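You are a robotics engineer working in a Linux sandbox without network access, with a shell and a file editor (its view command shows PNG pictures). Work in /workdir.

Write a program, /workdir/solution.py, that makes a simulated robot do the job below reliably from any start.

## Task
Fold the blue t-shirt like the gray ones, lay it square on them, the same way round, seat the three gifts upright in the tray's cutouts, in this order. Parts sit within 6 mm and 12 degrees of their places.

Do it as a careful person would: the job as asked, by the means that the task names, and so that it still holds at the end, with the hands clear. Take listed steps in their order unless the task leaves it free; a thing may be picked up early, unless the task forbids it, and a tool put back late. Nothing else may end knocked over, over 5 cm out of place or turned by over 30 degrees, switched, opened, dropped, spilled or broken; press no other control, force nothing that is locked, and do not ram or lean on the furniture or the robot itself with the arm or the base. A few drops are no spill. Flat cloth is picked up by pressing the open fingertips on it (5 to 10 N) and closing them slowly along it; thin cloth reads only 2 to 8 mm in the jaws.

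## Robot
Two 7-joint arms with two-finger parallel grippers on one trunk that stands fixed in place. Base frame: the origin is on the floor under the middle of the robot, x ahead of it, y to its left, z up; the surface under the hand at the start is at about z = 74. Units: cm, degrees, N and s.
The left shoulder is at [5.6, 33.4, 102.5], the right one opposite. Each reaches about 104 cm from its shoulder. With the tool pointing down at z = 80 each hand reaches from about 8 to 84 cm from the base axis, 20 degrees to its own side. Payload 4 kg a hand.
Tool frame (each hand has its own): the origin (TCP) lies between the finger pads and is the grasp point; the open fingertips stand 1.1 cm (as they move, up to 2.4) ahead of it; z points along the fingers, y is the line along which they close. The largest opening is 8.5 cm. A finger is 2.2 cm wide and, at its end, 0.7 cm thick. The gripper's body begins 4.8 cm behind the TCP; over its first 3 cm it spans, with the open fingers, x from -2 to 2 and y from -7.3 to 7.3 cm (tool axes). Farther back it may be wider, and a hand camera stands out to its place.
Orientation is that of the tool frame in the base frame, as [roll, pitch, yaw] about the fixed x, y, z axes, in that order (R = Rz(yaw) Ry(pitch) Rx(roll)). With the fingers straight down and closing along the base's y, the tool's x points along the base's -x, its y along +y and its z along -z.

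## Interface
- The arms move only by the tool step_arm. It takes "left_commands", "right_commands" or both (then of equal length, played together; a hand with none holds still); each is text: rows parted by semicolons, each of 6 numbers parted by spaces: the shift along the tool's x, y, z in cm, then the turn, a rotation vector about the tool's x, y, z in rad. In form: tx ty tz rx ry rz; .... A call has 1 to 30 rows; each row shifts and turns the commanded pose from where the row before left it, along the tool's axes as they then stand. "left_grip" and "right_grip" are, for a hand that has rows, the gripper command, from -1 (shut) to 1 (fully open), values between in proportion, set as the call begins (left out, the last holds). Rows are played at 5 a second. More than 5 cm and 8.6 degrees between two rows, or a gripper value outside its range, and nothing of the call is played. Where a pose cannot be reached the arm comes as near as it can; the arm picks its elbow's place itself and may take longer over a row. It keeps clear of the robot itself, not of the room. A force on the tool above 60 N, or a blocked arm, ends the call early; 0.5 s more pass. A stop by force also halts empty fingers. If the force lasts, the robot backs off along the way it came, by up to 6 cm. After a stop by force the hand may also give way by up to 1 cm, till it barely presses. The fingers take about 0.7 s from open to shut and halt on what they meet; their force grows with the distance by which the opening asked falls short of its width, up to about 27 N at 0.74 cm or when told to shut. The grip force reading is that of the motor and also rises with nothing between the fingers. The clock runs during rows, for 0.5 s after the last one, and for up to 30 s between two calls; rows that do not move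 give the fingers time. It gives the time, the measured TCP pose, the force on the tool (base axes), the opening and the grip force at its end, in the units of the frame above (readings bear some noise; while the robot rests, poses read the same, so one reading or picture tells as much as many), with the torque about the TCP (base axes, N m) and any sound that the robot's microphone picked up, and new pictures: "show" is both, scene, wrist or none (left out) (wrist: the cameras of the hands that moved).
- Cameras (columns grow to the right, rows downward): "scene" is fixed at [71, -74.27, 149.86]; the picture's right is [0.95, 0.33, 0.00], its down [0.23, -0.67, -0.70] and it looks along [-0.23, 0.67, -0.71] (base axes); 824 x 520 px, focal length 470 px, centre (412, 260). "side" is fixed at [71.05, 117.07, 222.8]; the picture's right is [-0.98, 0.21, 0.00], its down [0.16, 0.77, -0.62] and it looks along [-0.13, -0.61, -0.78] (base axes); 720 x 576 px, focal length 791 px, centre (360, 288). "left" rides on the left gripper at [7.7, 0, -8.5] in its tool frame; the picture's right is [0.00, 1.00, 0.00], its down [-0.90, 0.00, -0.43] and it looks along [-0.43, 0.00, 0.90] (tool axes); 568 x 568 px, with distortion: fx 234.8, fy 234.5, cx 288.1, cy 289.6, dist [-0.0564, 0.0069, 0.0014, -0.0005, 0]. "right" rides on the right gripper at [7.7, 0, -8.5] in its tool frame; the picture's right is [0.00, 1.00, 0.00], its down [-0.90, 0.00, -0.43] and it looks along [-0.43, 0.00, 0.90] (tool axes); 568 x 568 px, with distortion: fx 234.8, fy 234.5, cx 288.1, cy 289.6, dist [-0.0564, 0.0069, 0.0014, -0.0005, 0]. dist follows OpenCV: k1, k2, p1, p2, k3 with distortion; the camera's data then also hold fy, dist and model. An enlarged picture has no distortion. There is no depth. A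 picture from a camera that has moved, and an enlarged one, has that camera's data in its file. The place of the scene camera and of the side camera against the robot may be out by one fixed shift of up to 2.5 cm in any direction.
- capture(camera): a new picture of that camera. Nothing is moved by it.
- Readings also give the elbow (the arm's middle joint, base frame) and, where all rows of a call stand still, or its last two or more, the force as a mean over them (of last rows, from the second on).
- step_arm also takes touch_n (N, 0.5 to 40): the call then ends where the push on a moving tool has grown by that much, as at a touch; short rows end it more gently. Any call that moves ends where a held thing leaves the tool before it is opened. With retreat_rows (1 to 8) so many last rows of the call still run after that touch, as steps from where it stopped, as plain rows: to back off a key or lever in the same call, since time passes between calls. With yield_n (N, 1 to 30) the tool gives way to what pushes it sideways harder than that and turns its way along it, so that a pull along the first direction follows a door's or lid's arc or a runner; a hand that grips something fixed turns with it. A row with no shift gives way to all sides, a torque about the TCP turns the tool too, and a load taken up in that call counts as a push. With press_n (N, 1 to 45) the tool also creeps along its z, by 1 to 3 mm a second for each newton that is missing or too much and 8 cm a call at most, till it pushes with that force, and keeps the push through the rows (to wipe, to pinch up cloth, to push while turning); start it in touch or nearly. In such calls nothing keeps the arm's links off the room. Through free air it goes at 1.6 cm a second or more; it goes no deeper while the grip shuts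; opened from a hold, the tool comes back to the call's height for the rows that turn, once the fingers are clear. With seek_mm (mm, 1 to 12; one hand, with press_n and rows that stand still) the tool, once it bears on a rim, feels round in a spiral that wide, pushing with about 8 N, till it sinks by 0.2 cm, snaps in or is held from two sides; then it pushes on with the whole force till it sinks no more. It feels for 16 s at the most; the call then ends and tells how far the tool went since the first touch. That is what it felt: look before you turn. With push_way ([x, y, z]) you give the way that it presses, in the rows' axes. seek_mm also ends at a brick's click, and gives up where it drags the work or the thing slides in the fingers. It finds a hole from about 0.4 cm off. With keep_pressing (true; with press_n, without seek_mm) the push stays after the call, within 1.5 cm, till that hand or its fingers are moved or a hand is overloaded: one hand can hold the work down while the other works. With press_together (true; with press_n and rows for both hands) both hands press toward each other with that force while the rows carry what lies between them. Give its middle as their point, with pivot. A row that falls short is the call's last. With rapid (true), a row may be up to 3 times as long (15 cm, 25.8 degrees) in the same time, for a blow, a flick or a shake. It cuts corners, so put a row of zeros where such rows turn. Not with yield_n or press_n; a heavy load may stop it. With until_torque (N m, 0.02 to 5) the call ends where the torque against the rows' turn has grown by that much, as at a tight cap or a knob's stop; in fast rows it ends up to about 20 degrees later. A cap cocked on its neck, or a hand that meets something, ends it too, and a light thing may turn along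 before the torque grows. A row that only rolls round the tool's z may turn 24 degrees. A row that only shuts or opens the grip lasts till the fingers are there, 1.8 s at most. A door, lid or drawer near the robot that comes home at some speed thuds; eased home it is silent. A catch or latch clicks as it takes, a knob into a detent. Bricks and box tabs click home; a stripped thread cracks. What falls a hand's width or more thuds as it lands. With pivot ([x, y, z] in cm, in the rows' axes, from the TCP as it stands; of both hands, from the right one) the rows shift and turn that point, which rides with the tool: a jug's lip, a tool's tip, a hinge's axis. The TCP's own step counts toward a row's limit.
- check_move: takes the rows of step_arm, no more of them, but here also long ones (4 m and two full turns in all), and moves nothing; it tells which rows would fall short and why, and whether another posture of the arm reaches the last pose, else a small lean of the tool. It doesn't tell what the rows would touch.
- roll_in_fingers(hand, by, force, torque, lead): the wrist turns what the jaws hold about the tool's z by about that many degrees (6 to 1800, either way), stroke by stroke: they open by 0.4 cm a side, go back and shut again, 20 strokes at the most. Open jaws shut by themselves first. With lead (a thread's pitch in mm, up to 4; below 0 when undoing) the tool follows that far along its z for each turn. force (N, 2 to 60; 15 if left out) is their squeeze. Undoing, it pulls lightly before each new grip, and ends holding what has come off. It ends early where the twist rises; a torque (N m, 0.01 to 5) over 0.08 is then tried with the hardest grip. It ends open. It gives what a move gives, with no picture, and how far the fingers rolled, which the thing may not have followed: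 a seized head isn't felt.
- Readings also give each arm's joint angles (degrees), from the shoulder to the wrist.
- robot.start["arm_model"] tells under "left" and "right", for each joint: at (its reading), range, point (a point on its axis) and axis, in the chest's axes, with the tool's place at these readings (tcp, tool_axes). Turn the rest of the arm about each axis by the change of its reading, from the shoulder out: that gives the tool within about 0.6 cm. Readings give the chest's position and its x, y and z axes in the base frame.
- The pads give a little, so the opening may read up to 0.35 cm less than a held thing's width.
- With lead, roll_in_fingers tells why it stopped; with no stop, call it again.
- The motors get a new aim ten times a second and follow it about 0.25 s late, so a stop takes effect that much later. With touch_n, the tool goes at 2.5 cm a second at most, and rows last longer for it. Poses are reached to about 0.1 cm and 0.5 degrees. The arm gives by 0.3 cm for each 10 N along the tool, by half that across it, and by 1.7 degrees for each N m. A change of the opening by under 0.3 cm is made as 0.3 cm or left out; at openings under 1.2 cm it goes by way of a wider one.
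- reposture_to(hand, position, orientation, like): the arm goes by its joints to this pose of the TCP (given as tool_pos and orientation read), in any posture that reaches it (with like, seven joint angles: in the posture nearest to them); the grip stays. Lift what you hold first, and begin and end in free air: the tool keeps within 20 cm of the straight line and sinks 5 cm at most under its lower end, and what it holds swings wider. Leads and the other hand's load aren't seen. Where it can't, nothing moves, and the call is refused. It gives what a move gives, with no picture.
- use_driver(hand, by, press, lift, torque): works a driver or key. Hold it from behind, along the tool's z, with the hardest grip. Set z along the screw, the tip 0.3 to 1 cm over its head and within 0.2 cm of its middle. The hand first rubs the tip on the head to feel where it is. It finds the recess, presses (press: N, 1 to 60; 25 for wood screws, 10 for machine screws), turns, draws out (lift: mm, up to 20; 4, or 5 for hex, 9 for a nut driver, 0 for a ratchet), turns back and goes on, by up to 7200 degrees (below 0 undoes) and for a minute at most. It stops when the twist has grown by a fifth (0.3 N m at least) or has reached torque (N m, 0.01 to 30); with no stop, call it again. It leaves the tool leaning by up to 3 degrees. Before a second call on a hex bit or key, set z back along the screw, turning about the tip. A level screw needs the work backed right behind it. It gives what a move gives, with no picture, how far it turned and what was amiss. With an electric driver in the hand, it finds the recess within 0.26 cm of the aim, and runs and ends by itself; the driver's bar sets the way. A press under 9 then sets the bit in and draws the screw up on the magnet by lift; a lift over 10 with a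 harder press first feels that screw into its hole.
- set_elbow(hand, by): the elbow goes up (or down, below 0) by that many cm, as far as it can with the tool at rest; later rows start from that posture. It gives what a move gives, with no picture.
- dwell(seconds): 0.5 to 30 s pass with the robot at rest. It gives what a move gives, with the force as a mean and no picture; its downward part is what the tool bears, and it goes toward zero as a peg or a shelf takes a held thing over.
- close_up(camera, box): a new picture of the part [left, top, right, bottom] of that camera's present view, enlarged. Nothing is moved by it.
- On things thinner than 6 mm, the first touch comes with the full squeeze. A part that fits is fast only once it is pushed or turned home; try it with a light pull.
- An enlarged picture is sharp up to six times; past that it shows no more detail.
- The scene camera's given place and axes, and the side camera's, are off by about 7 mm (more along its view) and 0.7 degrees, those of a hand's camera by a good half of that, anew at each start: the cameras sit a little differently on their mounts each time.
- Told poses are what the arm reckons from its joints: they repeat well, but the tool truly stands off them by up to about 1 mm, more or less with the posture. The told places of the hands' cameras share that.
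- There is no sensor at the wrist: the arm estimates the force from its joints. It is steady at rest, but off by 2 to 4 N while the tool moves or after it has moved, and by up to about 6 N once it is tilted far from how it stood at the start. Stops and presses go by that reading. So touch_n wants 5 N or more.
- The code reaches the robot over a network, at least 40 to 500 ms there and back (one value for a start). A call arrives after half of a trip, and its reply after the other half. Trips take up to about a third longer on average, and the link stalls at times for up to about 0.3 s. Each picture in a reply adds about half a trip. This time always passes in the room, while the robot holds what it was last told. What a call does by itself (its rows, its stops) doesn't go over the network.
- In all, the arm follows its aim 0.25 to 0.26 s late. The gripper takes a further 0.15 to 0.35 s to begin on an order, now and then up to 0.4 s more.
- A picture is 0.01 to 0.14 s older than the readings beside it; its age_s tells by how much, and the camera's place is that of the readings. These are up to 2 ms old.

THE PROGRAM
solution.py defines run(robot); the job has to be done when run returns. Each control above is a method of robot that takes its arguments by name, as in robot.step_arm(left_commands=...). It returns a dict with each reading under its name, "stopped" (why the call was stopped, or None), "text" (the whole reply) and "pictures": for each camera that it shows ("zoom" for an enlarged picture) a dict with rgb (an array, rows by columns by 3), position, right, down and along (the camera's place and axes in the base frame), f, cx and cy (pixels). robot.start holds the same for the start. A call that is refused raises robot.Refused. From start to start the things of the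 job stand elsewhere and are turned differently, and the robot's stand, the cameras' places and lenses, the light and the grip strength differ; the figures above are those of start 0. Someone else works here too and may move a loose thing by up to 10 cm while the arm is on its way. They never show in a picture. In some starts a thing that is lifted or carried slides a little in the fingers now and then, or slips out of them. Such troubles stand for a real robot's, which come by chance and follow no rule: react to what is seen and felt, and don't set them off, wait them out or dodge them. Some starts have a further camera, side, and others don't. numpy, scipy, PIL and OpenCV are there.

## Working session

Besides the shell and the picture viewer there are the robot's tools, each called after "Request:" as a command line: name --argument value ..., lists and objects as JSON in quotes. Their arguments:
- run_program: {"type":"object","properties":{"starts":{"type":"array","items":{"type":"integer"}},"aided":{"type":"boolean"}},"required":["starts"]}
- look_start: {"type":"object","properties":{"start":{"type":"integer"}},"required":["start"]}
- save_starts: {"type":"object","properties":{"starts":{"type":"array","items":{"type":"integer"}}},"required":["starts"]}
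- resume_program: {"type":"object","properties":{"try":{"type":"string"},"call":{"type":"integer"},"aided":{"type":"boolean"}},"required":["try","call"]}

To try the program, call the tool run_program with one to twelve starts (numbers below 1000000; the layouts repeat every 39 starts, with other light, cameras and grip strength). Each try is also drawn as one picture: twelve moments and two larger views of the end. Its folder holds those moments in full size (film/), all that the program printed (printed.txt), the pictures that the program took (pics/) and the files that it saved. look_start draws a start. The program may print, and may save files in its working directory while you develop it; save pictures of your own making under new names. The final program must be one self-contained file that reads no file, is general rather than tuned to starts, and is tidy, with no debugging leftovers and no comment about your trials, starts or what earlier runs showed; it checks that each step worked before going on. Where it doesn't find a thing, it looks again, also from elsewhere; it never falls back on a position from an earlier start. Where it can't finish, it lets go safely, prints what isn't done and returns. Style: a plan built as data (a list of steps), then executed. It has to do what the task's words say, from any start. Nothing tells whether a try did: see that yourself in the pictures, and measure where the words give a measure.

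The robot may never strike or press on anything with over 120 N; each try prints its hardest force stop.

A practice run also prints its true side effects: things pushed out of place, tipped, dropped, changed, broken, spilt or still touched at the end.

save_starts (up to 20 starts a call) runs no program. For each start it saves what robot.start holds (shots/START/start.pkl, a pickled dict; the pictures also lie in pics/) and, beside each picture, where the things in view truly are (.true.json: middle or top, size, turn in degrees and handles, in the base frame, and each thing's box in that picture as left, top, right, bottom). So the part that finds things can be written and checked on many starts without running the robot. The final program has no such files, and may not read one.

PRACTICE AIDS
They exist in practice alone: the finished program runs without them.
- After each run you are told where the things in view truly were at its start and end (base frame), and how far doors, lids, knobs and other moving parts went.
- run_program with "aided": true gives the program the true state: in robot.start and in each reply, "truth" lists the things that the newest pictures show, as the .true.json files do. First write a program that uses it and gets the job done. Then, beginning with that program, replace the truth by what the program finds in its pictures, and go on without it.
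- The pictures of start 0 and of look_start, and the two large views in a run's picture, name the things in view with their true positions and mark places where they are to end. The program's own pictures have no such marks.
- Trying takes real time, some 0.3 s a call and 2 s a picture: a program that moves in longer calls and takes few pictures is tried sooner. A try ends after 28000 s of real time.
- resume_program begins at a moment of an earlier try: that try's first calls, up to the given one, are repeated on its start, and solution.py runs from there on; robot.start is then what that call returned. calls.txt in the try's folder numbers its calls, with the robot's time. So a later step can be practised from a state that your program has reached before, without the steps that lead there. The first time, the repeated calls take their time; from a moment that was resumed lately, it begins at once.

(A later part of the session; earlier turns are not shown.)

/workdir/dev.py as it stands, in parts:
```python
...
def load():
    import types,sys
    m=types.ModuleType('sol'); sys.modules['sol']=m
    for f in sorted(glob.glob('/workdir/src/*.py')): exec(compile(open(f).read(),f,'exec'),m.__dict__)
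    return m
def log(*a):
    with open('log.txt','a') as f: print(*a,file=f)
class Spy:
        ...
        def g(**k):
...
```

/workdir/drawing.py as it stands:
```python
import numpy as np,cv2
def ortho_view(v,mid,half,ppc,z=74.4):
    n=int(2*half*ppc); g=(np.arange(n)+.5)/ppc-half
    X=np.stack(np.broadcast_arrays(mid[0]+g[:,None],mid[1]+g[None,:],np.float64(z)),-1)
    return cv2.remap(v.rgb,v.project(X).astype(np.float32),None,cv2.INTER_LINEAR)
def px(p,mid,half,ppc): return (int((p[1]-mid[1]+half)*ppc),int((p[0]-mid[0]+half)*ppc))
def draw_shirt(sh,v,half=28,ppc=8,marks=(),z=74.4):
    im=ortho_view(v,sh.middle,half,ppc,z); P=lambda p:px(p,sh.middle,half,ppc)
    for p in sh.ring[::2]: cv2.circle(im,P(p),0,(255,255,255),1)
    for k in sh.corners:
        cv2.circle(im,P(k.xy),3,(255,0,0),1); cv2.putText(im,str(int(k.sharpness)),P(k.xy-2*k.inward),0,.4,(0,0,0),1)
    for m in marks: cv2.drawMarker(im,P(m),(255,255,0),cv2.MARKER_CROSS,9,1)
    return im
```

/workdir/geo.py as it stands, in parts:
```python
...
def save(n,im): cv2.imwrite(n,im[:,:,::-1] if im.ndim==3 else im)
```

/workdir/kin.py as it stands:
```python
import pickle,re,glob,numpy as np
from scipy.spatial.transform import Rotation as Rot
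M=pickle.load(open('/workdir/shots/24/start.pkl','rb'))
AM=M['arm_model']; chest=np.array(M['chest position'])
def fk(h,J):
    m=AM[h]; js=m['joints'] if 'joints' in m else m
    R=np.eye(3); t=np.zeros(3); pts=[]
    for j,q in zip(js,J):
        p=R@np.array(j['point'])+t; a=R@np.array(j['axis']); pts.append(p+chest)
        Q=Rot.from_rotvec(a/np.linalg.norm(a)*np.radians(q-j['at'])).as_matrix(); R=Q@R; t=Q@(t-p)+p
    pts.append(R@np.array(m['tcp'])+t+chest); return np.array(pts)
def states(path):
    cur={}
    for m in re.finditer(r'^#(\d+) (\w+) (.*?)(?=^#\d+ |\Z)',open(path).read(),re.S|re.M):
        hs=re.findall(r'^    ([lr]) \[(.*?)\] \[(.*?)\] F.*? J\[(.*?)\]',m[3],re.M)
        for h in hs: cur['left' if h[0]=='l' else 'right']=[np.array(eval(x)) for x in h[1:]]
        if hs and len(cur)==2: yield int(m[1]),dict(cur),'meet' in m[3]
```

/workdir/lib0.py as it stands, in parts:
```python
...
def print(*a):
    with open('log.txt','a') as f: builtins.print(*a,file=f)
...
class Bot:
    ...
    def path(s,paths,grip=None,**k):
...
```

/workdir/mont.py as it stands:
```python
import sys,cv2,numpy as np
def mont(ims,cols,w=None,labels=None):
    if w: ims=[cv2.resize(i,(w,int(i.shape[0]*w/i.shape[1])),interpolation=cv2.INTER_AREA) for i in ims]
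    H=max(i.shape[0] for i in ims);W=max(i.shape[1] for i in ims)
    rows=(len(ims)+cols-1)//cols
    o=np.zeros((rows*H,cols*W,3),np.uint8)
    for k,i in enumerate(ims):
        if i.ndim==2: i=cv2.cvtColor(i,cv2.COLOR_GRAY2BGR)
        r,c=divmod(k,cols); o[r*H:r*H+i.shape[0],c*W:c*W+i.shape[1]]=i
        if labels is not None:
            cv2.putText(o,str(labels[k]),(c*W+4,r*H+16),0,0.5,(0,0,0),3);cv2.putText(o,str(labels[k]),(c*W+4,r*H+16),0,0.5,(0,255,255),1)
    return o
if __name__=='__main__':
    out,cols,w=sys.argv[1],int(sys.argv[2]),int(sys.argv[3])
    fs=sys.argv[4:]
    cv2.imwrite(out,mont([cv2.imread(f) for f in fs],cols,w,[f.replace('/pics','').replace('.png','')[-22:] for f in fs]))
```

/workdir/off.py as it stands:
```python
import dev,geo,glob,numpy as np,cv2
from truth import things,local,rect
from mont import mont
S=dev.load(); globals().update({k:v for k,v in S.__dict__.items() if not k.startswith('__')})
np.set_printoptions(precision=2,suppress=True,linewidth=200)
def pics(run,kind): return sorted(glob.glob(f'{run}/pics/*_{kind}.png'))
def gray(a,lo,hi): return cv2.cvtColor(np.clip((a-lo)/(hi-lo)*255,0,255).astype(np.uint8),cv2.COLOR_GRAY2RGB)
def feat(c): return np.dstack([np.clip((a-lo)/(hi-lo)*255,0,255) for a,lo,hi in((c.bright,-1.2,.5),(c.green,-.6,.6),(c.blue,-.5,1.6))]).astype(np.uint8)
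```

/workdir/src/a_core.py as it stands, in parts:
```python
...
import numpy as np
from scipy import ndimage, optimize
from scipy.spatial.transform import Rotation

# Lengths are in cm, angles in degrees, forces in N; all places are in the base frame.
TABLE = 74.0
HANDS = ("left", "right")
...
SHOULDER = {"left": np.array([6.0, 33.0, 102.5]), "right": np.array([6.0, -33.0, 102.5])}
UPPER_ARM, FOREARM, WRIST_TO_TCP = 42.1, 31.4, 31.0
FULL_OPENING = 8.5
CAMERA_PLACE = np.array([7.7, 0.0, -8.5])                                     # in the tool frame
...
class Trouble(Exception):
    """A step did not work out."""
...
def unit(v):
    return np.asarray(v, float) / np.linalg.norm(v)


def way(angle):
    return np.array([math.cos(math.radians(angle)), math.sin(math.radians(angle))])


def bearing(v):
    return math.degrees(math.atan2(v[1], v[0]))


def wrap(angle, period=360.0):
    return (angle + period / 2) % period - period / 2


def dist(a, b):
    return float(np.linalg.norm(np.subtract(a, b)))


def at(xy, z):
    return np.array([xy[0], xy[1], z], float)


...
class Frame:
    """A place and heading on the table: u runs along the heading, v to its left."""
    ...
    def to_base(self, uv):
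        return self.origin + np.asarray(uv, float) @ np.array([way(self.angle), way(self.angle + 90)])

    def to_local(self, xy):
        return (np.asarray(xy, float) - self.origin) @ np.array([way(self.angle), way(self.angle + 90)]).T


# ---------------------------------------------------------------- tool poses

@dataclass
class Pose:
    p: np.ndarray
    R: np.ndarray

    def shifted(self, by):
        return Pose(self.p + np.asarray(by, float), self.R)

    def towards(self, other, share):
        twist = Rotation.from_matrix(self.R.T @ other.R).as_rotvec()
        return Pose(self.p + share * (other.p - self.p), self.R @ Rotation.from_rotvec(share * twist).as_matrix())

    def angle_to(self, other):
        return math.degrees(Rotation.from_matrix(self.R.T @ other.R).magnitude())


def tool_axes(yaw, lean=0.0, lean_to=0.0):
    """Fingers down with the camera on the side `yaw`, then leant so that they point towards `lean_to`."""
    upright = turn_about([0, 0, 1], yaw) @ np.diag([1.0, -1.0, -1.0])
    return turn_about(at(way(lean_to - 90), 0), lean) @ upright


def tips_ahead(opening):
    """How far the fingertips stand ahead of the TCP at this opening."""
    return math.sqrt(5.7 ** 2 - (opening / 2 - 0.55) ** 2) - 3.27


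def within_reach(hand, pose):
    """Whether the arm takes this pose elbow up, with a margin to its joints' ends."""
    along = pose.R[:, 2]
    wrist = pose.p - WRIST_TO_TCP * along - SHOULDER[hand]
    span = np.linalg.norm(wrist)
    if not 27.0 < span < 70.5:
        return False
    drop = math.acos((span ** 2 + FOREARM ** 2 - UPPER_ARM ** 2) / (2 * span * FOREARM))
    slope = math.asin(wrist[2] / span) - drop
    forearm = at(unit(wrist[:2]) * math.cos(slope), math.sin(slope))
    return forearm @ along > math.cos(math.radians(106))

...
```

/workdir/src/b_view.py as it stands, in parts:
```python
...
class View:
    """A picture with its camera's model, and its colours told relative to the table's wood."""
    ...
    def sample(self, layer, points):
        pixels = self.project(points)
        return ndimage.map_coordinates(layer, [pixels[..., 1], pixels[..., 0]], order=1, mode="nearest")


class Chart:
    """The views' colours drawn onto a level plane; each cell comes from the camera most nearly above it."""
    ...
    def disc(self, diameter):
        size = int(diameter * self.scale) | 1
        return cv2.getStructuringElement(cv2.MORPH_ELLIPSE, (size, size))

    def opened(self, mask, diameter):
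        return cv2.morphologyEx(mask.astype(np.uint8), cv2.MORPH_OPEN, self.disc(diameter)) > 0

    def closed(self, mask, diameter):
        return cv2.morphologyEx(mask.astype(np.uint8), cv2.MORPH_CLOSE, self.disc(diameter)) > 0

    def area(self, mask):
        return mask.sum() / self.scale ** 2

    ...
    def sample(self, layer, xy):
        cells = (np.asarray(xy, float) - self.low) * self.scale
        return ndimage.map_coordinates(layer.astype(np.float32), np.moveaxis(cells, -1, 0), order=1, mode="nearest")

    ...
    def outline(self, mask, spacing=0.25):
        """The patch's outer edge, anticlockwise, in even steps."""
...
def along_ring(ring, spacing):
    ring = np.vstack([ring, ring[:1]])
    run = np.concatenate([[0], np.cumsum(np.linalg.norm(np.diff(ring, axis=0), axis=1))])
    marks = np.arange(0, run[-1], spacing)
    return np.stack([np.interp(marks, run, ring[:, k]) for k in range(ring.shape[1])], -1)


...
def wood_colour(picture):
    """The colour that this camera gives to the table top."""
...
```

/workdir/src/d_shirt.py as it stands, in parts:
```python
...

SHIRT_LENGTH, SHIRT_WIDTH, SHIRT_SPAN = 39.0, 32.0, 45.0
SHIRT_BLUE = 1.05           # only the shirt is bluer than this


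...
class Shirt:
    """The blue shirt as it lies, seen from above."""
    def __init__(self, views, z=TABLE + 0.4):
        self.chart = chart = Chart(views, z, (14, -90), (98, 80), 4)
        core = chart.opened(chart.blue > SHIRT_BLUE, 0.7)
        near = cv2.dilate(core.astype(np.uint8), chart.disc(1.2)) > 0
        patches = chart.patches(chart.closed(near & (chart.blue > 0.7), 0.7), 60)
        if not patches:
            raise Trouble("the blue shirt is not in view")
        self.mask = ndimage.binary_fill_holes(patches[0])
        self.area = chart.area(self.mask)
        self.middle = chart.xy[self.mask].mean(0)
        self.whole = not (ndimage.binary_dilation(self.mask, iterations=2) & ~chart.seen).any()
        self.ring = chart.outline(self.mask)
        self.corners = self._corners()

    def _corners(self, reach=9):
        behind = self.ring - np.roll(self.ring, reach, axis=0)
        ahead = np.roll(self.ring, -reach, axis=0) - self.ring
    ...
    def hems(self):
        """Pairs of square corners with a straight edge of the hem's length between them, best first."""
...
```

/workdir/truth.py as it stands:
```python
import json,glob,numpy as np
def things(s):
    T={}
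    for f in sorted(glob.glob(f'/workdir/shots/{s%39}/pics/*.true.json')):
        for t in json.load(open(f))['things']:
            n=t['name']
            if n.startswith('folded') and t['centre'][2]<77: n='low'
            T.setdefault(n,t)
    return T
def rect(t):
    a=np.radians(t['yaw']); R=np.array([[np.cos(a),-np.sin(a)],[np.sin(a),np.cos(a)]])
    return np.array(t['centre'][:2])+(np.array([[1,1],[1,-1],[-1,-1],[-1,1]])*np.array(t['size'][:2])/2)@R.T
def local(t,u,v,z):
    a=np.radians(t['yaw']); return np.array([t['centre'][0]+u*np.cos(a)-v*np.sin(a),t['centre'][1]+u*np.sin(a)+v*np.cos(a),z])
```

```bash
cd /workdir && sed -i "s/m=AM\[h\]; js=.*/m=AM[h]; js=[dict(at=a,point=p,axis=x) for a,p,x in zip(m['at'],m['point'],m['axis'])]/" kin.py && python3 - <<'EOF'
import sys; sys.path.insert(0,'/workdir')
from kin import *
from off import *
def poly(P,n=12): return np.concatenate([np.linspace(a,b,n) for a,b in zip(P,P[1:])])
for r in sorted(glob.glob('/workdir/runs/009*')):
    for n,c,meet in states(r+'/log.txt'):
        P={}
        for h in HANDS:
            F=fk(h,c[h][2]); R=Rot.from_euler('xyz',c[h][1],degrees=True).as_matrix()
            P[h]=np.array([SHOULDER[h],F[3],c[h][0]-31*R[:,2],c[h][0]-8*R[:,2]])
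        D=np.linalg.norm(poly(P['left'])[:,None]-poly(P['right'])[None],axis=2); i,j=np.unravel_index(D.argmin(),D.shape)
        if meet or D.min()<16.5 and r.endswith('t24'): print(r[-3:],n,meet,D.min().round(1),(i/12).round(1),(j/12).round(1),P['left'][1].round(),P['left'][2].round(),P['right'][1].round(),P['right'][2].round(),c['left'][2][6],c['right'][2][6])
EOF
```

```text
102 26 True 15.1 2.1 1.6 [ 27.  12. 132.] [ 47. -12. 126.] [ 43. -36. 123.] [ 66. -15. 124.] -49 -42
102 34 True 10.7 1.1 2.1 [ 45.  35. 118.] [ 72.  18. 120.] [ 34.  -7. 119.] [ 42.  24. 120.] -30 -75
141 26 True 11.6 1.9 1.3 [ 25.   7. 129.] [ 47. -14. 122.] [ 44. -31. 121.] [ 69. -13. 122.] -125 -114
141 34 True 10.7 1.1 1.9 [ 44.  35. 121.] [ 71.  19. 120.] [ 33.  -6. 120.] [ 42.  24. 121.] -121 -100
219 26 True 13.7 1.9 1.2 [ 26.  12. 133.] [ 43. -12. 123.] [ 42. -29. 124.] [ 69. -13. 121.] -55 -28
t24 26 True 14.0 2.1 1.6 [ 27.  12. 132.] [ 48. -11. 127.] [ 42. -36. 125.] [ 65. -15. 124.] -49 -41
t24 27 False 9.1 1.9 1.2 [ 30.   5. 122.] [ 47. -18. 108.] [ 47. -30. 112.] [ 71. -10. 108.] -54 -38
t24 28 False 9.3 1.9 1.2 [ 30.   5. 122.] [ 47. -18. 108.] [ 47. -30. 112.] [ 71. -10. 108.] -54 -38
t24 29 True 8.8 1.9 1.2 [ 30.   6. 124.] [ 47. -17. 110.] [ 47. -29. 112.] [ 71.  -9. 109.] -53 -38
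t24 30 False 8.8 1.9 1.2 [ 30.   6. 124.] [ 47. -17. 110.] [ 47. -29. 112.] [ 71.  -9. 109.] -53 -38
t24 31 True 8.9 1.9 1.2 [ 30.   6. 124.] [ 47. -17. 111.] [ 46. -29. 113.] [ 71.  -9. 112.] -53 -37
t24 34 False 11.9 1.2 1.9 [ 46.  39. 113.] [ 71.  20. 110.] [ 34.  -3. 112.] [ 44.  26. 109.] -37 -72
t24 35 False 12.2 1.2 1.9 [ 47.  39. 112.] [ 71.  20. 108.] [ 35.  -3. 111.] [ 44.  27. 108.] -38 -72
t24 36 False 12.2 1.2 1.9 [ 47.  39. 112.] [ 71.  20. 108.] [ 35.  -3. 111.] [ 44.  26. 108.] -38 -72
t24 42 False 13.9 2.9 2.9 [ 32.  29. 135.] [ 40.  12. 110.] [ 33. -22. 133.] [ 39.  -2. 110.] -157 -159
t24 43 False 13.9 1.9 1.9 [ 33.  27. 134.] [ 40.  12. 108.] [ 33. -21. 132.] [ 39.  -2. 108.] -156 -157
t24 44 False 13.8 2.9 2.9 [ 33.  27. 134.] [ 40.  11. 108.] [ 33. -21. 132.] [ 39.  -2. 108.] -156 -157
t24 45 False 15.9 2.9 2.9 [ 45.  28. 116.] [ 73.  14. 109.] [ 45. -23. 116.] [ 70.  -6. 108.] -118 -122
t24 46 False 16.0 2.9 2.9 [ 45.  28. 116.] [ 73.  14. 109.] [ 45. -23. 116.] [ 70.  -6. 107.] -118 -122
t24 47 False 16.0 2.9 2.9 [ 44.  28. 119.] [ 73.  14. 117.] [ 43. -22. 119.] [ 70.  -6. 115.] -116 -120
t24 51 False 13.0 2.9 2.9 [ 41.  27. 125.] [ 62.   9. 110.] [ 40. -21. 124.] [ 62.  -5. 110.] -131 -125
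t24 52 False 13.1 2.9 2.9 [ 42.  27. 124.] [ 62.   9. 108.] [ 41. -21. 123.] [ 62.  -5. 108.] -131 -125
t24 53 False 13.0 2.9 2.9 [ 42.  26. 124.] [ 62.   9. 108.] [ 41. -21. 123.] [ 62.  -5. 108.] -131 -125
t24 55 False 14.1 2.9 2.9 [ 28.   1. 118.] [ 38. -29. 113.] [ 22. -45. 139.] [ 40. -46. 114.] -163 -84
t24 56 False 14.1 2.9 2.9 [ 28.   1. 118.] [ 38. -29. 113.] [ 22. -45. 139.] [ 40. -46. 114.] -164 -84
t24 57 False 14.2 2.9 2.9 [ 27.   1. 120.] [ 38. -29. 121.] [ 16. -42. 142.] [ 40. -46. 122.] -161 -78
t63 26 True 16.1 2.2 1.5 [ 26.  12. 133.] [ 45. -12. 126.] [ 43. -36. 121.] [ 65. -14. 124.] -51 -43
```

```bash
cd /workdir && cat > /tmp/t2.py <<'EOF'
import sys; sys.path.insert(0,'/workdir')
from off import *
from drawing import *
# template from the flat shirts of run 009
for s in (24,102,141,180,219):
    r=f'/workdir/runs/009_start{s}'; Z=geo.load(pics(r,'zoom')[2]); W=geo.load(pics(r,'left')[1])
    sh=Shirt([View(Z,wood_colour(W))]); a,b,f=sh.hems()[0]; loc=f.to_local(sh.ring); L=loc[:,0].max()
    loc[:,0]=L-loc[:,0]
    print(s,sh.area,round(L,1),[ (round(L-f.to_local(c.xy)[0],1),round(f.to_local(c.xy)[1],1)) for c in sh.corners])
    print('   ',[(d,(np.ptp(loc[np.abs(loc[:,0]-d)<.2,1])/2).round(1)) for d in (2,4,6,8,10,12,14,16,18,19,20,22,26,30,35)])
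half=np.array([(1.2,0),(0,4.6),(5.2,15.5),(12,23.6),(18.4,19.2),(18.4,15.8),(43,15.8),(43,0)])
T=along_ring(np.vstack([half,half[::-1][1:-1]*[1,-1]]),1.0)
def sd(P,t):
    f=Frame(np.array(t['centre'][:2]),t['yaw']); q=np.abs(f.to_local(P))-np.array(t['size'][:2])/2
    return np.linalg.norm(np.maximum(q,0),axis=-1)+np.minimum(q.max(-1),0)
for s in range(39):
    t=things(s); obs=[t[k] for k in ('gift tray','gift board','soap tin','coin purse','suede brush') if k in t]
    out=[]
    for ths,x0s in (((0,),(28,)),((0,),(33,)),((-15,-10,-5,0,5,10,15),(28,)),((-15,-10,-5,0,5,10,15),(33,))):
        best=(-99,)
        for th in ths:
            for x0 in x0s:
                ys=np.arange(-15,32,.5); P=Frame(np.array([x0,0]),th).to_base(T)[None]+np.stack([0*ys,ys],-1)[:,None]
                c=np.min([sd(P,o).min(1) for o in obs],0); k=(np.minimum(c,4)-.03*np.abs(ys)).argmax()
                if min(c[k],4)-.03*abs(th)>best[0]: best=(min(c[k],4)-.03*abs(th),round(c[k],1),ys[k],th)
        out.append(tuple(float(x) for x in best[1:]))
    print(s,t['gift tray']['centre'][:2],t['gift tray']['yaw']+90,out)
EOF
python3 /tmp/t2.py | sed 's/np.float64//g'
```

```text
24 1266.8125 37.9 [((11.1), (24.5)), ((17.7), (19.6)), ((37.9), (15.5)), ((37.9), (-15.5)), ((17.9), (-19.3)), ((11.0), (-22.8)), ((0.2), (-3.4)), ((-0.0), (5.1))]
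    [(2, (8.1)), (4, (12.6)), (6, (16.9)), (8, (19.8)), (10, (22.7)), (12, (23.4)), (14, (22.2)), (16, (20.9)), (18, (17.8)), (19, (15.5)), (20, (15.5)), (22, (15.5)), (26, (15.5)), (30, (15.4)), (35, (15.6))]
102 1234.625 37.5 [((10.0), (22.6)), ((17.2), (18.3)), ((37.5), (15.3)), ((37.5), (-15.3)), ((18.5), (-19.7)), ((11.0), (-23.7)), ((0.2), (-5.3)), ((0.0), (3.9))]
    [(2, (8.6)), (4, (12.7)), (6, (16.6)), (8, (19.8)), (10, (22.3)), (12, (22.8)), (14, (21.8)), (16, (20.5)), (18, (17.5)), (19, (15.3)), (20, (15.3)), (22, (15.4)), (26, (15.1)), (30, (15.0)), (35, (15.3))]
141 1346.1875 40.8 [((13.5), (22.8)), ((40.8), (15.7)), ((40.8), (-15.7)), ((17.6), (-19.0)), ((10.7), (-23.1)), ((0.2), (-4.6)), ((0.0), (5.3))]
    [(2, (8.5)), (4, (13.0)), (6, (16.5)), (8, (19.1)), (10, (21.4)), (12, (22.6)), (14, (22.1)), (16, (20.4)), (18, (16.3)), (19, (15.9)), (20, (15.5)), (22, (15.6)), (26, (15.5)), (30, (15.5)), (35, (15.5))]
180 1379.75 40.6 [((0.0), (-4.4)), ((10.4), (23.9)), ((17.1), (19.7)), ((40.6), (16.0)), ((40.6), (-16.0)), ((17.8), (-19.7)), ((10.8), (-23.2))]
    [(2, (9.5)), (4, (13.9)), (6, (17.6)), (8, (20.4)), (10, (23.2)), (12, (23.0)), (14, (21.8)), (16, (20.6)), (18, (17.6)), (19, (15.8)), (20, (15.8)), (22, (15.8)), (26, (15.8)), (30, (15.8)), (35, (15.8))]
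219 1392.25 42.9 [((12.4), (20.4)), ((16.4), (18.8)), ((42.9), (15.1)), ((42.9), (-15.1)), ((17.7), (-19.6)), ((11.4), (-22.5)), ((0.0), (5.1))]
    [(2, (8.4)), (4, (12.8)), (6, (16.7)), (8, (19.6)), (10, (20.9)), (12, (21.6)), (14, (19.9)), (16, (19.7)), (18, (17.2)), (19, (15.4)), (20, (15.4)), (22, (15.5)), (26, (15.5)), (30, (15.5)), (35, (15.4))]
0 [63.9, -24.9] 264.0 [(0.4, 10.0, 0.0), (-1.0, 8.5, 0.0), (2.9, 31.5, 15.0), (2.6, 31.5, 15.0)]
1 [53.5, -43.0] -15.0 [(3.2, 0.0, 0.0), (2.9, -2.0, 0.0), (4.1, 1.5, -5.0), (3.5, -3.0, 5.0)]
2 [50.8, -37.2] -9.0 [(4.0, 4.0, 0.0), (3.8, 3.0, 0.0), (4.0, 4.0, 0.0), (4.2, 2.0, 5.0)]
3 [44.2, -26.7] -17.0 [(1.6, 12.5, 0.0), (1.5, 11.0, 0.0), (2.5, 11.5, 5.0), (3.0, 8.5, 10.0)]
4 [55.2, -16.8] 9.0 [(1.7, 18.0, 0.0), (0.8, -15.0, 0.0), (2.0, 17.5, 5.0), (0.8, -15.0, 0.0)]
5 [50.4, -24.1] -22.0 [(-1.2, 15.5, 0.0), (-2.0, 13.5, 0.0), (-1.2, 15.5, 0.0), (-0.7, 7.5, 15.0)]
6 [55.2, -27.7] 18.0 [(3.2, 8.5, 0.0), (1.3, 6.5, 0.0), (3.2, 8.5, 0.0), (2.4, 31.5, 15.0)]
7 [54.6, -31.4] -2.0 [(3.1, 7.5, 0.0), (3.1, 7.5, 0.0), (4.0, 9.5, -5.0), (3.1, 7.5, 0.0)]
8 [61.2, -18.3] 74.0 [(0.5, 18.5, 0.0), (-0.4, 17.0, 0.0), (1.6, 15.0, 10.0), (0.1, 16.0, 5.0)]
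9 [48.3, -24.3] -9.0 [(0.0, 12.5, 0.0), (-1.2, 10.5, 0.0), (0.3, 11.5, 5.0), (0.3, 9.0, 10.0)]
10 [46.5, -24.8] 11.0 [(2.6, 12.5, 0.0), (1.0, 11.5, 0.0), (2.6, 12.5, 0.0), (2.0, 13.5, -10.0)]
11 [45.6, -34.3] 0.0 [(0.8, 14.0, 0.0), (2.7, 31.5, 0.0), (4.4, 31.5, 10.0), (4.0, 31.5, 5.0)]
12 [52.3, -18.6] -23.0 [(2.5, 25.0, 0.0), (2.4, 23.5, 0.0), (3.3, 26.0, -5.0), (3.0, 27.5, -15.0)]
13 [53.4, -35.6] -9.0 [(4.5, 6.5, 0.0), (4.3, 5.5, 0.0), (4.5, 6.5, 0.0), (4.3, 5.5, 0.0)]
14 [51.6, -23.4] -3.0 [(0.0, 12.5, 0.0), (-1.2, 11.0, 0.0), (0.7, 11.0, 10.0), (0.4, 8.5, 15.0)]
15 [61.7, -15.7] -7.0 [(4.0, 23.0, 0.0), (2.5, 24.5, 0.0), (4.0, 23.0, 0.0), (3.7, 25.5, -5.0)]
16 [49.4, -33.7] 12.0 [(1.1, 1.5, 0.0), (-0.1, 1.0, 0.0), (1.5, 1.0, 5.0), (2.8, 30.0, 10.0)]
17 [57.4, -26.9] 23.0 [(4.2, 11.0, 0.0), (4.2, 11.0, 0.0), (4.2, 11.0, 0.0), (4.2, 11.0, 0.0)]
18 [51.1, -18.0] -12.0 [(-0.7, 19.5, 0.0), (-1.3, 19.5, 0.0), (1.7, -14.5, -10.0), (-0.2, 15.5, 10.0)]
19 [44.0, -26.4] -10.0 [(-1.1, 9.0, 0.0), (-2.2, 7.0, 0.0), (4.0, 29.0, 15.0), (4.3, 30.5, 15.0)]
20 [55.5, -28.3] 8.0 [(4.5, 9.5, 0.0), (4.3, 10.0, 0.0), (4.5, 9.5, 0.0), (4.3, 10.0, 0.0)]
21 [51.2, -32.1] -2.0 [(2.7, 6.5, 0.0), (2.7, 6.5, 0.0), (3.9, 8.5, -5.0), (2.7, 6.5, 0.0)]
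22 [61.3, -20.9] -19.0 [(2.7, 16.5, 0.0), (0.8, 18.0, 0.0), (3.7, 17.5, -5.0), (0.8, 18.0, 0.0)]
23 [61.0, -13.9] 22.0 [(2.1, 21.5, 0.0), (1.9, 21.5, 0.0), (2.3, 18.0, 5.0), (2.4, 18.5, 5.0)]
24 [55.9, -38.8] 1.0 [(4.3, 0.5, 0.0), (4.2, 0.5, 0.0), (4.3, 0.5, 0.0), (4.2, 0.5, 0.0)]
25 [48.5, -31.2] 4.0 [(2.6, 31.5, 0.0), (2.6, 31.5, 0.0), (4.1, 31.0, 5.0), (4.4, 31.0, 5.0)]
26 [60.8, -29.5] 7.0 [(4.2, 7.5, 0.0), (4.5, 8.5, 0.0), (4.2, 7.5, 0.0), (4.5, 8.5, 0.0)]
27 [51.6, -17.8] 10.0 [(0.3, 16.0, 0.0), (-1.2, 15.5, 0.0), (0.7, 15.0, 10.0), (-0.1, 13.5, 15.0)]
28 [54.0, -18.0] -3.0 [(3.5, 22.0, 0.0), (2.0, 20.0, 0.0), (3.5, 22.0, 0.0), (2.8, 18.0, 10.0)]
29 [46.3, -29.8] -17.0 [(2.5, 11.0, 0.0), (2.6, 9.5, 0.0), (3.9, 9.0, 10.0), (4.4, 5.5, 15.0)]
30 [45.9, -30.7] 2.0 [(1.1, 5.5, 0.0), (-0.3, 4.5, 0.0), (1.7, 5.0, 5.0), (1.8, 31.5, 15.0)]
31 [51.0, -27.0] -8.0 [(4.0, 14.0, 0.0), (4.2, 13.5, 0.0), (4.0, 14.0, 0.0), (4.2, 13.5, 0.0)]
32 [47.0, -25.5] -8.0 [(0.1, 11.0, 0.0), (-0.2, 10.5, 0.0), (1.5, 9.5, 10.0), (1.5, 7.5, 15.0)]
33 [46.2, -29.2] 6.0 [(3.8, 9.5, 0.0), (3.0, 9.5, 0.0), (4.4, 9.0, 5.0), (4.2, 7.0, 15.0)]
34 [61.2, -21.5] -12.0 [(2.5, 16.0, 0.0), (0.6, 17.5, 0.0), (4.2, 17.5, -10.0), (0.6, 17.5, 0.0)]
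35 [47.8, -24.3] -2.0 [(2.1, 13.5, 0.0), (0.9, 12.0, 0.0), (2.1, 13.5, 0.0), (1.2, 11.5, 5.0)]
36 [52.5, -33.9] -10.0 [(3.6, 7.5, 0.0), (2.4, 5.5, 0.0), (3.6, 7.5, 0.0), (3.0, 4.5, 5.0)]
37 [46.9, -32.3] -19.0 [(2.3, 9.0, 0.0), (2.5, 7.0, 0.0), (3.9, 6.5, 10.0), (4.1, 3.0, 15.0)]
38 [60.8, -30.2] -22.0 [(3.1, 8.0, 0.0), (1.2, 10.0, 0.0), (4.3, 9.5, -5.0), (1.2, 10.0, 0.0)]
```

```bash
cd /workdir && python3 - <<'EOF'
s=open('src/a_core.py').read()
a=s.index('# ---------------------------------------------------------------- tool poses')
s=s[:a]+'''# ---------------------------------------------------------------- tool poses

UPRIGHT = np.zeros(2)
MOST_YAW = 125.0            # the wrist turns this far from the arm's own heading
ARM_RADII = np.array([9.5] * 6 + [6.3, 6.0, 6.0, 5.5, 5.0, 4.0])


def lean_turn(lean):
    return Rotation.from_rotvec(np.radians([lean[1], -lean[0], 0.0])).as_matrix()


class Pose:
    """A tool pose: fingers down with the camera on the side `yaw`, then leant to point along `lean` (degrees)."""

    def __init__(self, p, yaw=0.0, lean=UPRIGHT, ahead=0.0):
        self.yaw, self.lean = float(yaw), np.asarray(lean, float)
        (c, s) = way(yaw)
        self.R = lean_turn(lean) @ np.array([[c, s, 0.0], [s, -c, 0.0], [0.0, 0.0, -1.0]])
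        self.p = np.asarray(p, float) - ahead * self.R[:, 2]

    @classmethod
    def from_axes(cls, hand, p, axes):
        lean = math.degrees(math.acos(np.clip(-axes[2, 2], -1, 1))) * way(bearing(axes[:, 2]))
        heading = outward(hand, p)
        return cls(p, heading + wrap(bearing(lean_turn(lean).T @ axes[:, 0]) - heading), lean)

    def point(self, ahead):
        return self.p + ahead * self.R[:, 2]

    def shifted(self, by):
        return Pose(self.p + np.asarray(by, float), self.yaw, self.lean)

    def raised(self, by):
        return self.shifted([0, 0, by])

    def towards(self, other, share):
        return Pose(*(a + share * (b - a) for a, b in ((self.p, other.p), (self.yaw, other.yaw), (self.lean, other.lean))))

    def angle_to(self, other):
        return math.hypot(other.yaw - self.yaw, dist(other.lean, self.lean))


def outward(hand, point):
    return bearing(np.subtract(point[:2], SHOULDER[hand][:2]))


def allowed_yaw(hand, point, yaw):
    heading = outward(hand, point)
    return float(np.clip(yaw, heading - MOST_YAW, heading + MOST_YAW))


def tips_ahead(opening):
    """How far the fingertips stand ahead of the TCP at this opening."""
    return math.sqrt(5.7 ** 2 - (opening / 2 - 0.55) ** 2) - 3.27


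def arm_at(hand, pose):
    """Centres of balls that hold the arm and its camera, elbow up; and whether it takes the pose with a margin."""
    along, camera = pose.R[:, 2], pose.p + pose.R @ CAMERA_PLACE
    wrist = pose.point(-WRIST_TO_TCP)
    reach = wrist - SHOULDER[hand]
    span = np.linalg.norm(reach)
    drop = math.acos(np.clip((span ** 2 + FOREARM ** 2 - UPPER_ARM ** 2) / (2 * span * FOREARM), -1, 1))
    slope = math.asin(reach[2] / span) - drop
    forearm = at(unit(reach[:2]) * math.cos(slope), math.sin(slope))
    elbow = wrist - FOREARM * forearm
    balls = np.vstack([np.linspace(SHOULDER[hand], elbow, 5)[2:], np.linspace(elbow, wrist, 5)[1:-1],
                       np.linspace(wrist, pose.point(-6), 5), camera])
    return balls, 27.0 < span < 70.5 and forearm @ along > math.cos(math.radians(106)) and camera[2] > TABLE + 8


def within_reach(hand, pose):
    return arm_at(hand, pose)[1]


def cheapest(offers):
    """From each hand's (cost, pose) offers, the poses within reach that cost least with the arms kept apart."""
    usable = {}
    for hand, entries in offers.items():
        usable[hand] = []
        for cost, pose in sorted(entries, key=lambda entry: entry[0]):
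            balls, reached = arm_at(hand, pose)
            if reached or len(entries) == 1:
                usable[hand].append((cost, pose, balls))
            if len(usable[hand]) == 45:
                break
        if not usable[hand]:
            raise Trouble(f"the {hand} hand cannot reach {np.round(entries[0][1].p)}")
    costs, balls = ([np.array([entry[k] for entry in usable[hand]]) for hand in HANDS] for k in (0, 2))
    gaps = np.linalg.norm(balls[0][:, None, :, None] - balls[1][None, :, None, :], axis=-1)
    overlap = np.maximum(ARM_RADII[:, None] + ARM_RADII - gaps, 0).max((2, 3))
    total = costs[0][:, None] + costs[1] + 15 * overlap
    best = np.unravel_index(total.argmin(), total.shape)
    return {hand: usable[hand][k][1] for hand, k in zip(HANDS, best)}, float(total.min())


def leaning_offers(hand, point, yaw, wish=UPRIGHT, before=UPRIGHT, ahead=0.0):
    """Poses at a point in all kinds of lean, priced by how far that is from the wish and from the one before."""
    leans = [wish, before] + [size * way(outward(hand, point)) for size in range(0, 70, 3)]
    leans += [size * way(angle) for size in range(10, 51, 10) for angle in range(0, 360, 30)]
    yaw = allowed_yaw(hand, point, yaw)
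    return [(dist(lean, wish) + 0.5 * dist(lean, before), Pose(point, yaw, lean, ahead)) for lean in leans]


# ---------------------------------------------------------------- the robot

class Arms:
    """Moves the hands along poses of the base frame and keeps the newest readings."""

    def __init__(self, robot):
        self.robot = robot
        self.reading = robot.start
        self.aim = {hand: self.pose(hand) for hand in HANDS}

    def pose(self, hand):
        axes = Rotation.from_euler("xyz", self.reading[hand + "_orientation"], degrees=True).as_matrix()
        return Pose.from_axes(hand, self.reading[hand + "_tool_pos"], axes)

    def width(self, hand):
        return self.reading[hand + "_gripper_width"]

    def force(self, hand):
        return np.array(self.reading[hand + "_force"], float)

    def _rows(self, hand, poses):
        rows, before = [], self.aim[hand]
        for pose in poses:
            twist = Rotation.from_matrix(before.R.T @ pose.R).as_rotvec()
            rows.append(" ".join(f"{x:.5f}" for x in (*before.R.T @ (pose.p - before.p), *twist)))
            before = pose
        return "; ".join(rows)

    def play(self, tracks, openings=None, **options):
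        """Plays one pose a row for each hand; returns why it ended early, or None."""
        count = max(len(track) for track in tracks.values())
        for first in range(0, count, 30):
            call = dict(options)
            for hand, track in tracks.items():
                poses = (track + track[-1:] * count)[first:min(first + 30, count)]
                call[hand + "_commands"] = self._rows(hand, poses)
                self.aim[hand] = poses[-1]
                if openings and hand in openings:
                    call[hand + "_grip"] = float(np.clip(2 * openings[hand] / FULL_OPENING - 1, -1, 1))
            self.reading = self.robot.step_arm(**call)
            stopped = self.reading["stopped"] or ("out of reach" in self.reading["text"] and "fell short") or None
            if stopped or "press_n" in options:
                self.aim.update({hand: self.pose(hand) for hand in tracks})
            if stopped:
                return stopped
        return None

    def move(self, routes, openings=None, step=4.5, **options):
        """Takes each hand along its route, a pose or a list of poses, keeping the hands in time."""
        routes = {hand: [route] if isinstance(route, Pose) else route for hand, route in routes.items()}
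        tracks = {hand: [] for hand in routes}
        before = {hand: self.aim[hand] for hand in routes}
        for leg in range(max(len(route) for route in routes.values())):
            goal = {hand: route[min(leg, len(route) - 1)] for hand, route in routes.items()}
            rows = max(max(dist(before[hand].p, goal[hand].p) / step, before[hand].angle_to(goal[hand]) / 7.5)
                       for hand in routes)
            rows = max(1, math.ceil(rows))
            for hand in routes:
                tracks[hand] += [before[hand].towards(goal[hand], (k + 1) / rows) for k in range(rows)]
            before = goal
        return self.play(tracks, openings, **options)

    def routes(self, paths, ahead=0.0, keep_lean=False):
        """Poses for paths[hand], a list of (point, yaw), leant as far as the reach and the other arm demand."""
        before = dict(self.aim)
        wish = {hand: before[hand].lean if keep_lean else UPRIGHT for hand in paths}
        routes = {hand: [] for hand in paths}
        for legs in zip(*paths.values()):
            goals = dict(zip(paths, legs))
            starts = {hand: (before[hand].point(ahead), before[hand].yaw) for hand in paths}
            pieces = max(1, *(math.ceil(dist(starts[hand][0], goals[hand][0]) / 14) for hand in paths))
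            for share in np.arange(1, pieces + 1) / pieces:
                offers = {hand: [(0.0, before[hand])] for hand in HANDS}
                for hand in paths:
                    point, yaw = (a + share * (b - a) for a, b in zip(starts[hand], goals[hand]))
                    offers[hand] = leaning_offers(hand, point, yaw, wish[hand], before[hand].lean, ahead)
                before = cheapest(offers)[0]
                for hand in paths:
                    routes[hand].append(before[hand])
        return routes

    def go(self, routes, openings=None, **options):
        """A move through free air that has to arrive."""
        stopped = self.move(routes, openings, **options)
        if stopped == "fell short":
            stopped = self.move({hand: route if isinstance(route, Pose) else route[-1]
                                 for hand, route in routes.items()}, openings, **options)
        if stopped:
            raise Trouble(f"a move ended early: {stopped}")

    def grip(self, openings, rows=4, **options):
        """Sets the openings while the hands hold their place."""
        tracks = {hand: [self.aim[hand].raised(0.02 * (k % 2)) for k in range(rows)] for hand in openings}
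        return self.play(tracks, openings, **options)

    def reposture(self, hand, pose):
        """Goes to a pose by the joints, into the posture with the elbow up and a little outward."""
        angles = Rotation.from_matrix(pose.R).as_euler("xyz", degrees=True)
        self.reading = self.robot.reposture_to(hand=hand, position=pose.p.tolist(), orientation=angles.tolist(),
                                               like=[-5, 20, -15, 75, 5, 85, 0])
        self.aim[hand] = self.pose(hand)

    def picture(self, camera):
        return self.robot.capture(camera=camera)["pictures"][camera]

    def close_up(self, camera, box):
        return self.robot.close_up(camera=camera, box=[int(x) for x in box])["pictures"]["zoom"]
'''
s=s.replace('from scipy import ndimage, optimize\n','from scipy import ndimage, optimize\nfrom scipy.spatial import cKDTree\n')
open('src/a_core.py','w').write(s)
EOF
cat > src/c_table.py <<'EOF'
# ---------------------------------------------------------------- seeing the table

SURVEYED = (14, -90), (98, 80)
NEUTRAL = 0.33              # gray, cream and blue things are bluer than this; wood and card are not
TRAY_SIZE = (35.0, 24.0)    # in the tray's frame, u points to the end with the cutouts
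INSERT_MIDDLE, INSERT_SIZE, INSERT_TOP = (12.2, 0.0), (10.1, 23.2), TABLE + 1.55
PILE_MIDDLE, PILE_SIZE, PILE_TOP = (-5.2, 0.0), (22.9, 18.9), TABLE + 4.6
CUTOUT_MIDDLES = {"tin": (12.3, 7.35), "purse": (12.3, -0.38), "brush": (12.3, -7.42)}


def in_box(uv, middle, size):
    return (np.abs(uv - middle) <= np.divide(size, 2)).all(-1)


def find_tray(views):
    """The tray's frame: where a light insert with three dark cutouts lies next to a light pile."""
    chart = Chart(views, INSERT_TOP, *SURVEYED, 2)
    light = np.where(chart.seen, np.where((chart.blue > NEUTRAL) & (chart.bright > -1.3), 1.0, -1.0), 0)
    cells = (np.stack(np.indices((97, 97)), -1) - 48) / chart.scale
    best = (0.0, None)
    for angle in range(-180, 180, 3):
        uv = Frame(np.zeros(2), angle).to_local(cells)
        holes = np.any([in_box(uv, middle, (4.4, 2.8)) for middle in CUTOUT_MIDDLES.values()], 0)
        rims = in_box(uv, INSERT_MIDDLE, INSERT_SIZE) & ~np.any(
            [in_box(uv, middle, (7.4, 5.4)) for middle in CUTOUT_MIDDLES.values()], 0)
        around = in_box(uv, (12.0, 0.0), (16.0, 29.0)) & ~in_box(uv, (0, 0), TRAY_SIZE)
        parts = (in_box(uv, PILE_MIDDLE, (14.0, 12.0)), 1), (rims, 1), (holes, -1), (around, -1)
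        pattern = sum(sign * part / part.sum() for part, sign in parts) / len(parts)
        score = cv2.filter2D(light.astype(np.float32), -1, pattern.astype(np.float32), borderType=cv2.BORDER_CONSTANT)
        cell = np.unravel_index(score.argmax(), score.shape)
        best = max(best, (score[cell], Frame(chart.xy[cell], angle)), key=lambda entry: entry[0])
    if best[0] < 0.7:
        raise Trouble("the tray is not in view")
    return best[1]


def find_pile(view, tray):
    """The frame of the gray pile, heading to its collar."""
    chart = Chart([view], PILE_TOP - 0.5, tray.origin - 25, tray.origin + 25, 4)
    uv = tray.to_local(chart.xy)
    gray = in_box(uv, PILE_MIDDLE, np.add(PILE_SIZE, (1.5, 4))) & (chart.blue > NEUTRAL + 0.1) & (chart.blue < SHIRT_BLUE)
    patches = chart.patches(chart.opened(chart.closed(gray, 1.0), 3.0), 250)
    if not patches:
        raise Trouble("the gray pile is not in view")
    uv = tray.to_local(chart.outline(patches[0]))
    back, (right, left) = np.percentile(uv[:, 0], 8), np.percentile(uv[:, 1], [10, 90])
    return Frame(tray.to_base([back + PILE_SIZE[0] / 2 - 0.6, (left + right) / 2]), tray.angle)


class Room:
    """How far each place on the table is from everything but the shirt."""

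    def __init__(self, views, tray):
        self.chart = chart = Chart(views, TABLE + 1, *SURVEYED, 2)
        wood = (np.abs(chart.blue) < NEUTRAL) & (np.abs(chart.green) < 0.25) & (chart.bright > -1.0)
        shirt = cv2.dilate(chart.opened(chart.blue > SHIRT_BLUE, 3).astype(np.uint8), chart.disc(5)) > 0
        self.trayed = in_box(tray.to_local(chart.xy), (0, 0), TRAY_SIZE)
        free = ~chart.opened(~((wood | shirt) & chart.seen), 1.2) & ~self.trayed
        rows = free[:, np.abs(chart.xy[0, :, 1] - 8) < 22].mean(1) > 0.6
        self.near_edge = chart.xy[rows.argmax(), 0, 0]
        free[chart.xy[..., 0] < self.near_edge + 1.5] = True
        self.gap = (ndimage.distance_transform_edt(free) - ndimage.distance_transform_edt(~free)) / chart.scale

    def clearance(self, xy):
        return self.chart.sample(self.gap, xy)

    def place_for(self, outline):
        """The frame, near the robot and heading away from it, in which this outline has the most room."""
        def merit(frame):
            room = np.minimum(self.clearance(frame.to_base(outline)), 4.0)
            return (room.min() + 3 * room.mean() - 0.03 * abs(frame.origin[1]) - 0.1 * frame.origin[0]
                    - 0.05 * abs(frame.angle))
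        nearest = max(self.near_edge + 1.0, 28.0)
        return max((Frame(np.array([x, y]), angle) for x in (nearest, nearest + 2) for y in np.arange(-10.0, 26.0)
                    for angle in (-10, -5, 0, 5, 10)), key=merit)
EOF
python3 - <<'EOF'
s=open('/workdir/src/d_shirt.py').read()
s=s.replace('''SHIRT_LENGTH, SHIRT_WIDTH, SHIRT_SPAN = 39.0, 32.0, 45.0
SHIRT_BLUE = 1.05           # only the shirt is bluer than this
''','''SHIRT_LENGTH, SHIRT_WIDTH = 43.0, 31.2
SHIRT_BLUE = 1.05           # only the shirt is bluer than this
SHIRT_HALF = np.array([(1.0, 0), (0, 4.7), (4, 12.9), (6, 16.9), (11, 23.2), (17.8, 19.4), (18.3, 15.6), (43, 15.6)])


def shirt_outline(length=SHIRT_LENGTH, right=30.0, left=30.0, spacing=0.1):
    """The flat shirt's outline, u running from the collar to the hem, with what lies beyond the limits folded in."""
    ring = along_ring(np.vstack([SHIRT_HALF, SHIRT_HALF[:0:-1] * [1, -1]]), spacing)
    return np.clip(ring, [0, -right], [length, left])
''')
s=s.replace("Chart(views, z, (14, -90), (98, 80), 4)","Chart(views, z, *SURVEYED, 4)")
s=s.replace('''        self.corners = self._corners()
''','''        self.corners = self._corners()
        greener = chart.green > np.median(chart.green[self.mask]) + 0.1
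        self.print_area = chart.area(chart.opened(greener & ndimage.binary_erosion(self.mask, iterations=3), 0.7))
''')
s+='''
    def fit(self, start, outline):
        """The frame near `start` in which the outline matches best, and how far off the worst twentieth is."""
        tree = cKDTree(outline)

        def framed(x):
            return Frame(start.origin + x[:2], start.angle + x[2])

        def misses(x):
            return tree.query(framed(x).to_local(self.ring))[0]

        best = optimize.minimize(lambda x: np.log1p((misses(x) / 0.7) ** 2).mean(), np.zeros(3), method="Nelder-Mead",
                                 options={"initial_simplex": np.vstack([np.zeros(3), np.diag([1.5, 1.5, 4.0])]),
                                          "xatol": 0.03, "fatol": 1e-3}).x
        return framed(best), float(np.percentile(misses(best), 95))

    def flat(self):
        """The frame at the collar and the length if the shirt lies spread out, else None."""
        for _, _, hem in self.hems():
            length = hem.to_local(self.ring)[:, 0].max()
            frame, miss = self.fit(Frame(hem.to_base([length, 0]), wrap(hem.angle + 180)), shirt_outline(length))
            if length > SHIRT_LENGTH - 4.5 and miss < 1.8:
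                return frame, length
        return None
'''
open('/workdir/src/d_shirt.py','w').write(s)
EOF
cat > /tmp/t3.py <<'EOF'
import sys,time; sys.path.insert(0,'/workdir')
from off import *
ims=[];lab=[]
for r in sorted(glob.glob('/workdir/runs/008_*')):
    s=int(r.split('start')[1]); T=things(s); t=T['gift tray']
    V=[View(p,wood_colour(p)) for p in (geo.load(pics(r,h)[1]) for h in HANDS)]
    t0=time.time(); tray=find_tray(V); t1=time.time(); room=Room(V,tray); w=room.place_for(shirt_outline(spacing=1.0)); t2=time.time()
    Z=View(geo.load(pics(r,'zoom')[1]),wood_colour(geo.load(pics(r,'right')[1]))); p=find_pile(Z,tray); g=T['folded gray t-shirt']
    print(s,(tray.origin-t['centre'][:2]),wrap(tray.angle-t['yaw']-90),'pile',tray.to_local(p.origin)-tray.to_local(g['centre'][:2]),'edge',room.near_edge,w,room.clearance(w.to_base(shirt_outline())).min().round(1),round(t1-t0,2),round(t2-t1,2))
    c=room.chart; im=feat(c); im[room.gap<0]//=2
    for q in w.to_base(shirt_outline()): im[tuple(((q-c.low)*c.scale).astype(int))]=255
    ims.append(im); lab.append(s)
geo.save('/workdir/v/a.png',mont(ims,3,510,lab))
for s in (24,63,102,141,180,219):
    r=f'/workdir/runs/009_start{s}'; W=wood_colour(geo.load(pics(r,'left')[1])); o=[]
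    for k in (1,2,5):
        sh=Shirt([View(geo.load(pics(r,'zoom')[k]),W)]); t0=time.time(); f=sh.flat()
        o.append((round(sh.print_area),f and (f[0].origin.round(1).tolist(),round(f[0].angle,1),round(f[1],1),round(sh.fit(f[0],shirt_outline(f[1]))[1],1)),round(time.time()-t0,2)))
    print(s,o)
EOF
python3 /tmp/t3.py | sed 's/np.float64//g'
```

```text
0 [ 0.1 -0.1] 0.0 pile [0.4  0.14] edge 28.0 Frame(origin=array([29., 13.]), angle=0) -0.5 1.17 0.08
1 [-0.5  0. ] 0.0 pile [-0.24 -0.14] edge 27.5 Frame(origin=array([28.5,  0. ]), angle=-10) 2.2 1.16 0.07
10 [-0.5 -0.2] 1.0 pile [-0.42  0.38] edge 27.0 Frame(origin=array([28., 13.]), angle=-5) 3.0 1.15 0.07
11 [-0.6 -0.2] 0.0 pile [-0.2  -0.19] edge 27.0 Frame(origin=array([28.,  0.]), angle=10) 1.6 1.14 0.07
15 [ 0.3 -0.3] 1.0 pile [ 0.12 -0.11] edge 33.0 Frame(origin=array([34., 24.]), angle=0) 3.5 1.14 0.07
22 [-0.3 -0.1] 1.0 pile [0.08 0.05] edge 32.0 Frame(origin=array([33., 17.]), angle=0) -1.6 1.13 0.07
23 [ 0.5 -0.1] -1.0 pile [ 0.3  -0.15] edge 33.5 Frame(origin=array([34.5, 21. ]), angle=0) 2.4 1.14 0.07
27 [-0.1 -0.2] -1.0 pile [0.11 0.3 ] edge 27.0 Frame(origin=array([28., 15.]), angle=10) 1.3 1.14 0.07
3 [-0.2  0.7] -1.0 pile [-0.06  0.47] edge 27.0 Frame(origin=array([28., 13.]), angle=0) 1.7 1.15 0.07
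5 [-0.4  0.1] 1.0 pile [-0.24  0.39] edge 27.0 Frame(origin=array([30., 10.]), angle=10) -1.8 1.15 0.07
7 [-0.6 -0.6] 2.0 pile [-0.35 -0.07] edge 28.0 Frame(origin=array([29.,  8.]), angle=0) 4.4 1.15 0.07
8 [-0.2  0.8] 1.0 pile [0.31 0.73] edge 27.0 Frame(origin=array([28., 17.]), angle=5) 1.6 1.15 0.07
24 [(0, None, 0.06), (0, None, 0.04), (17, None, 0.0)]
63 [(0, None, 0.05), (0, ([33.9, 5.4], (-1.0), (39.3), 1.0), 0.08), (14, None, 0.0)]
102 [(0, None, 0.05), (0, None, 0.03), (16, None, 0.0)]
141 [(0, None, 0.04), (0, ([33.1, 4.3], (0.8), (40.8), 1.0), 0.07), (0, None, 0.0)]
180 [(0, None, 0.04), (0, ([33.6, 4.1], (0.3), (40.6), 0.9), 0.07), (0, None, 0.0)]
219 [(0, None, 0.04), (0, ([30.8, 4.3], (0.2), (42.9), 1.4), 0.07), (0, None, 0.0)]
```

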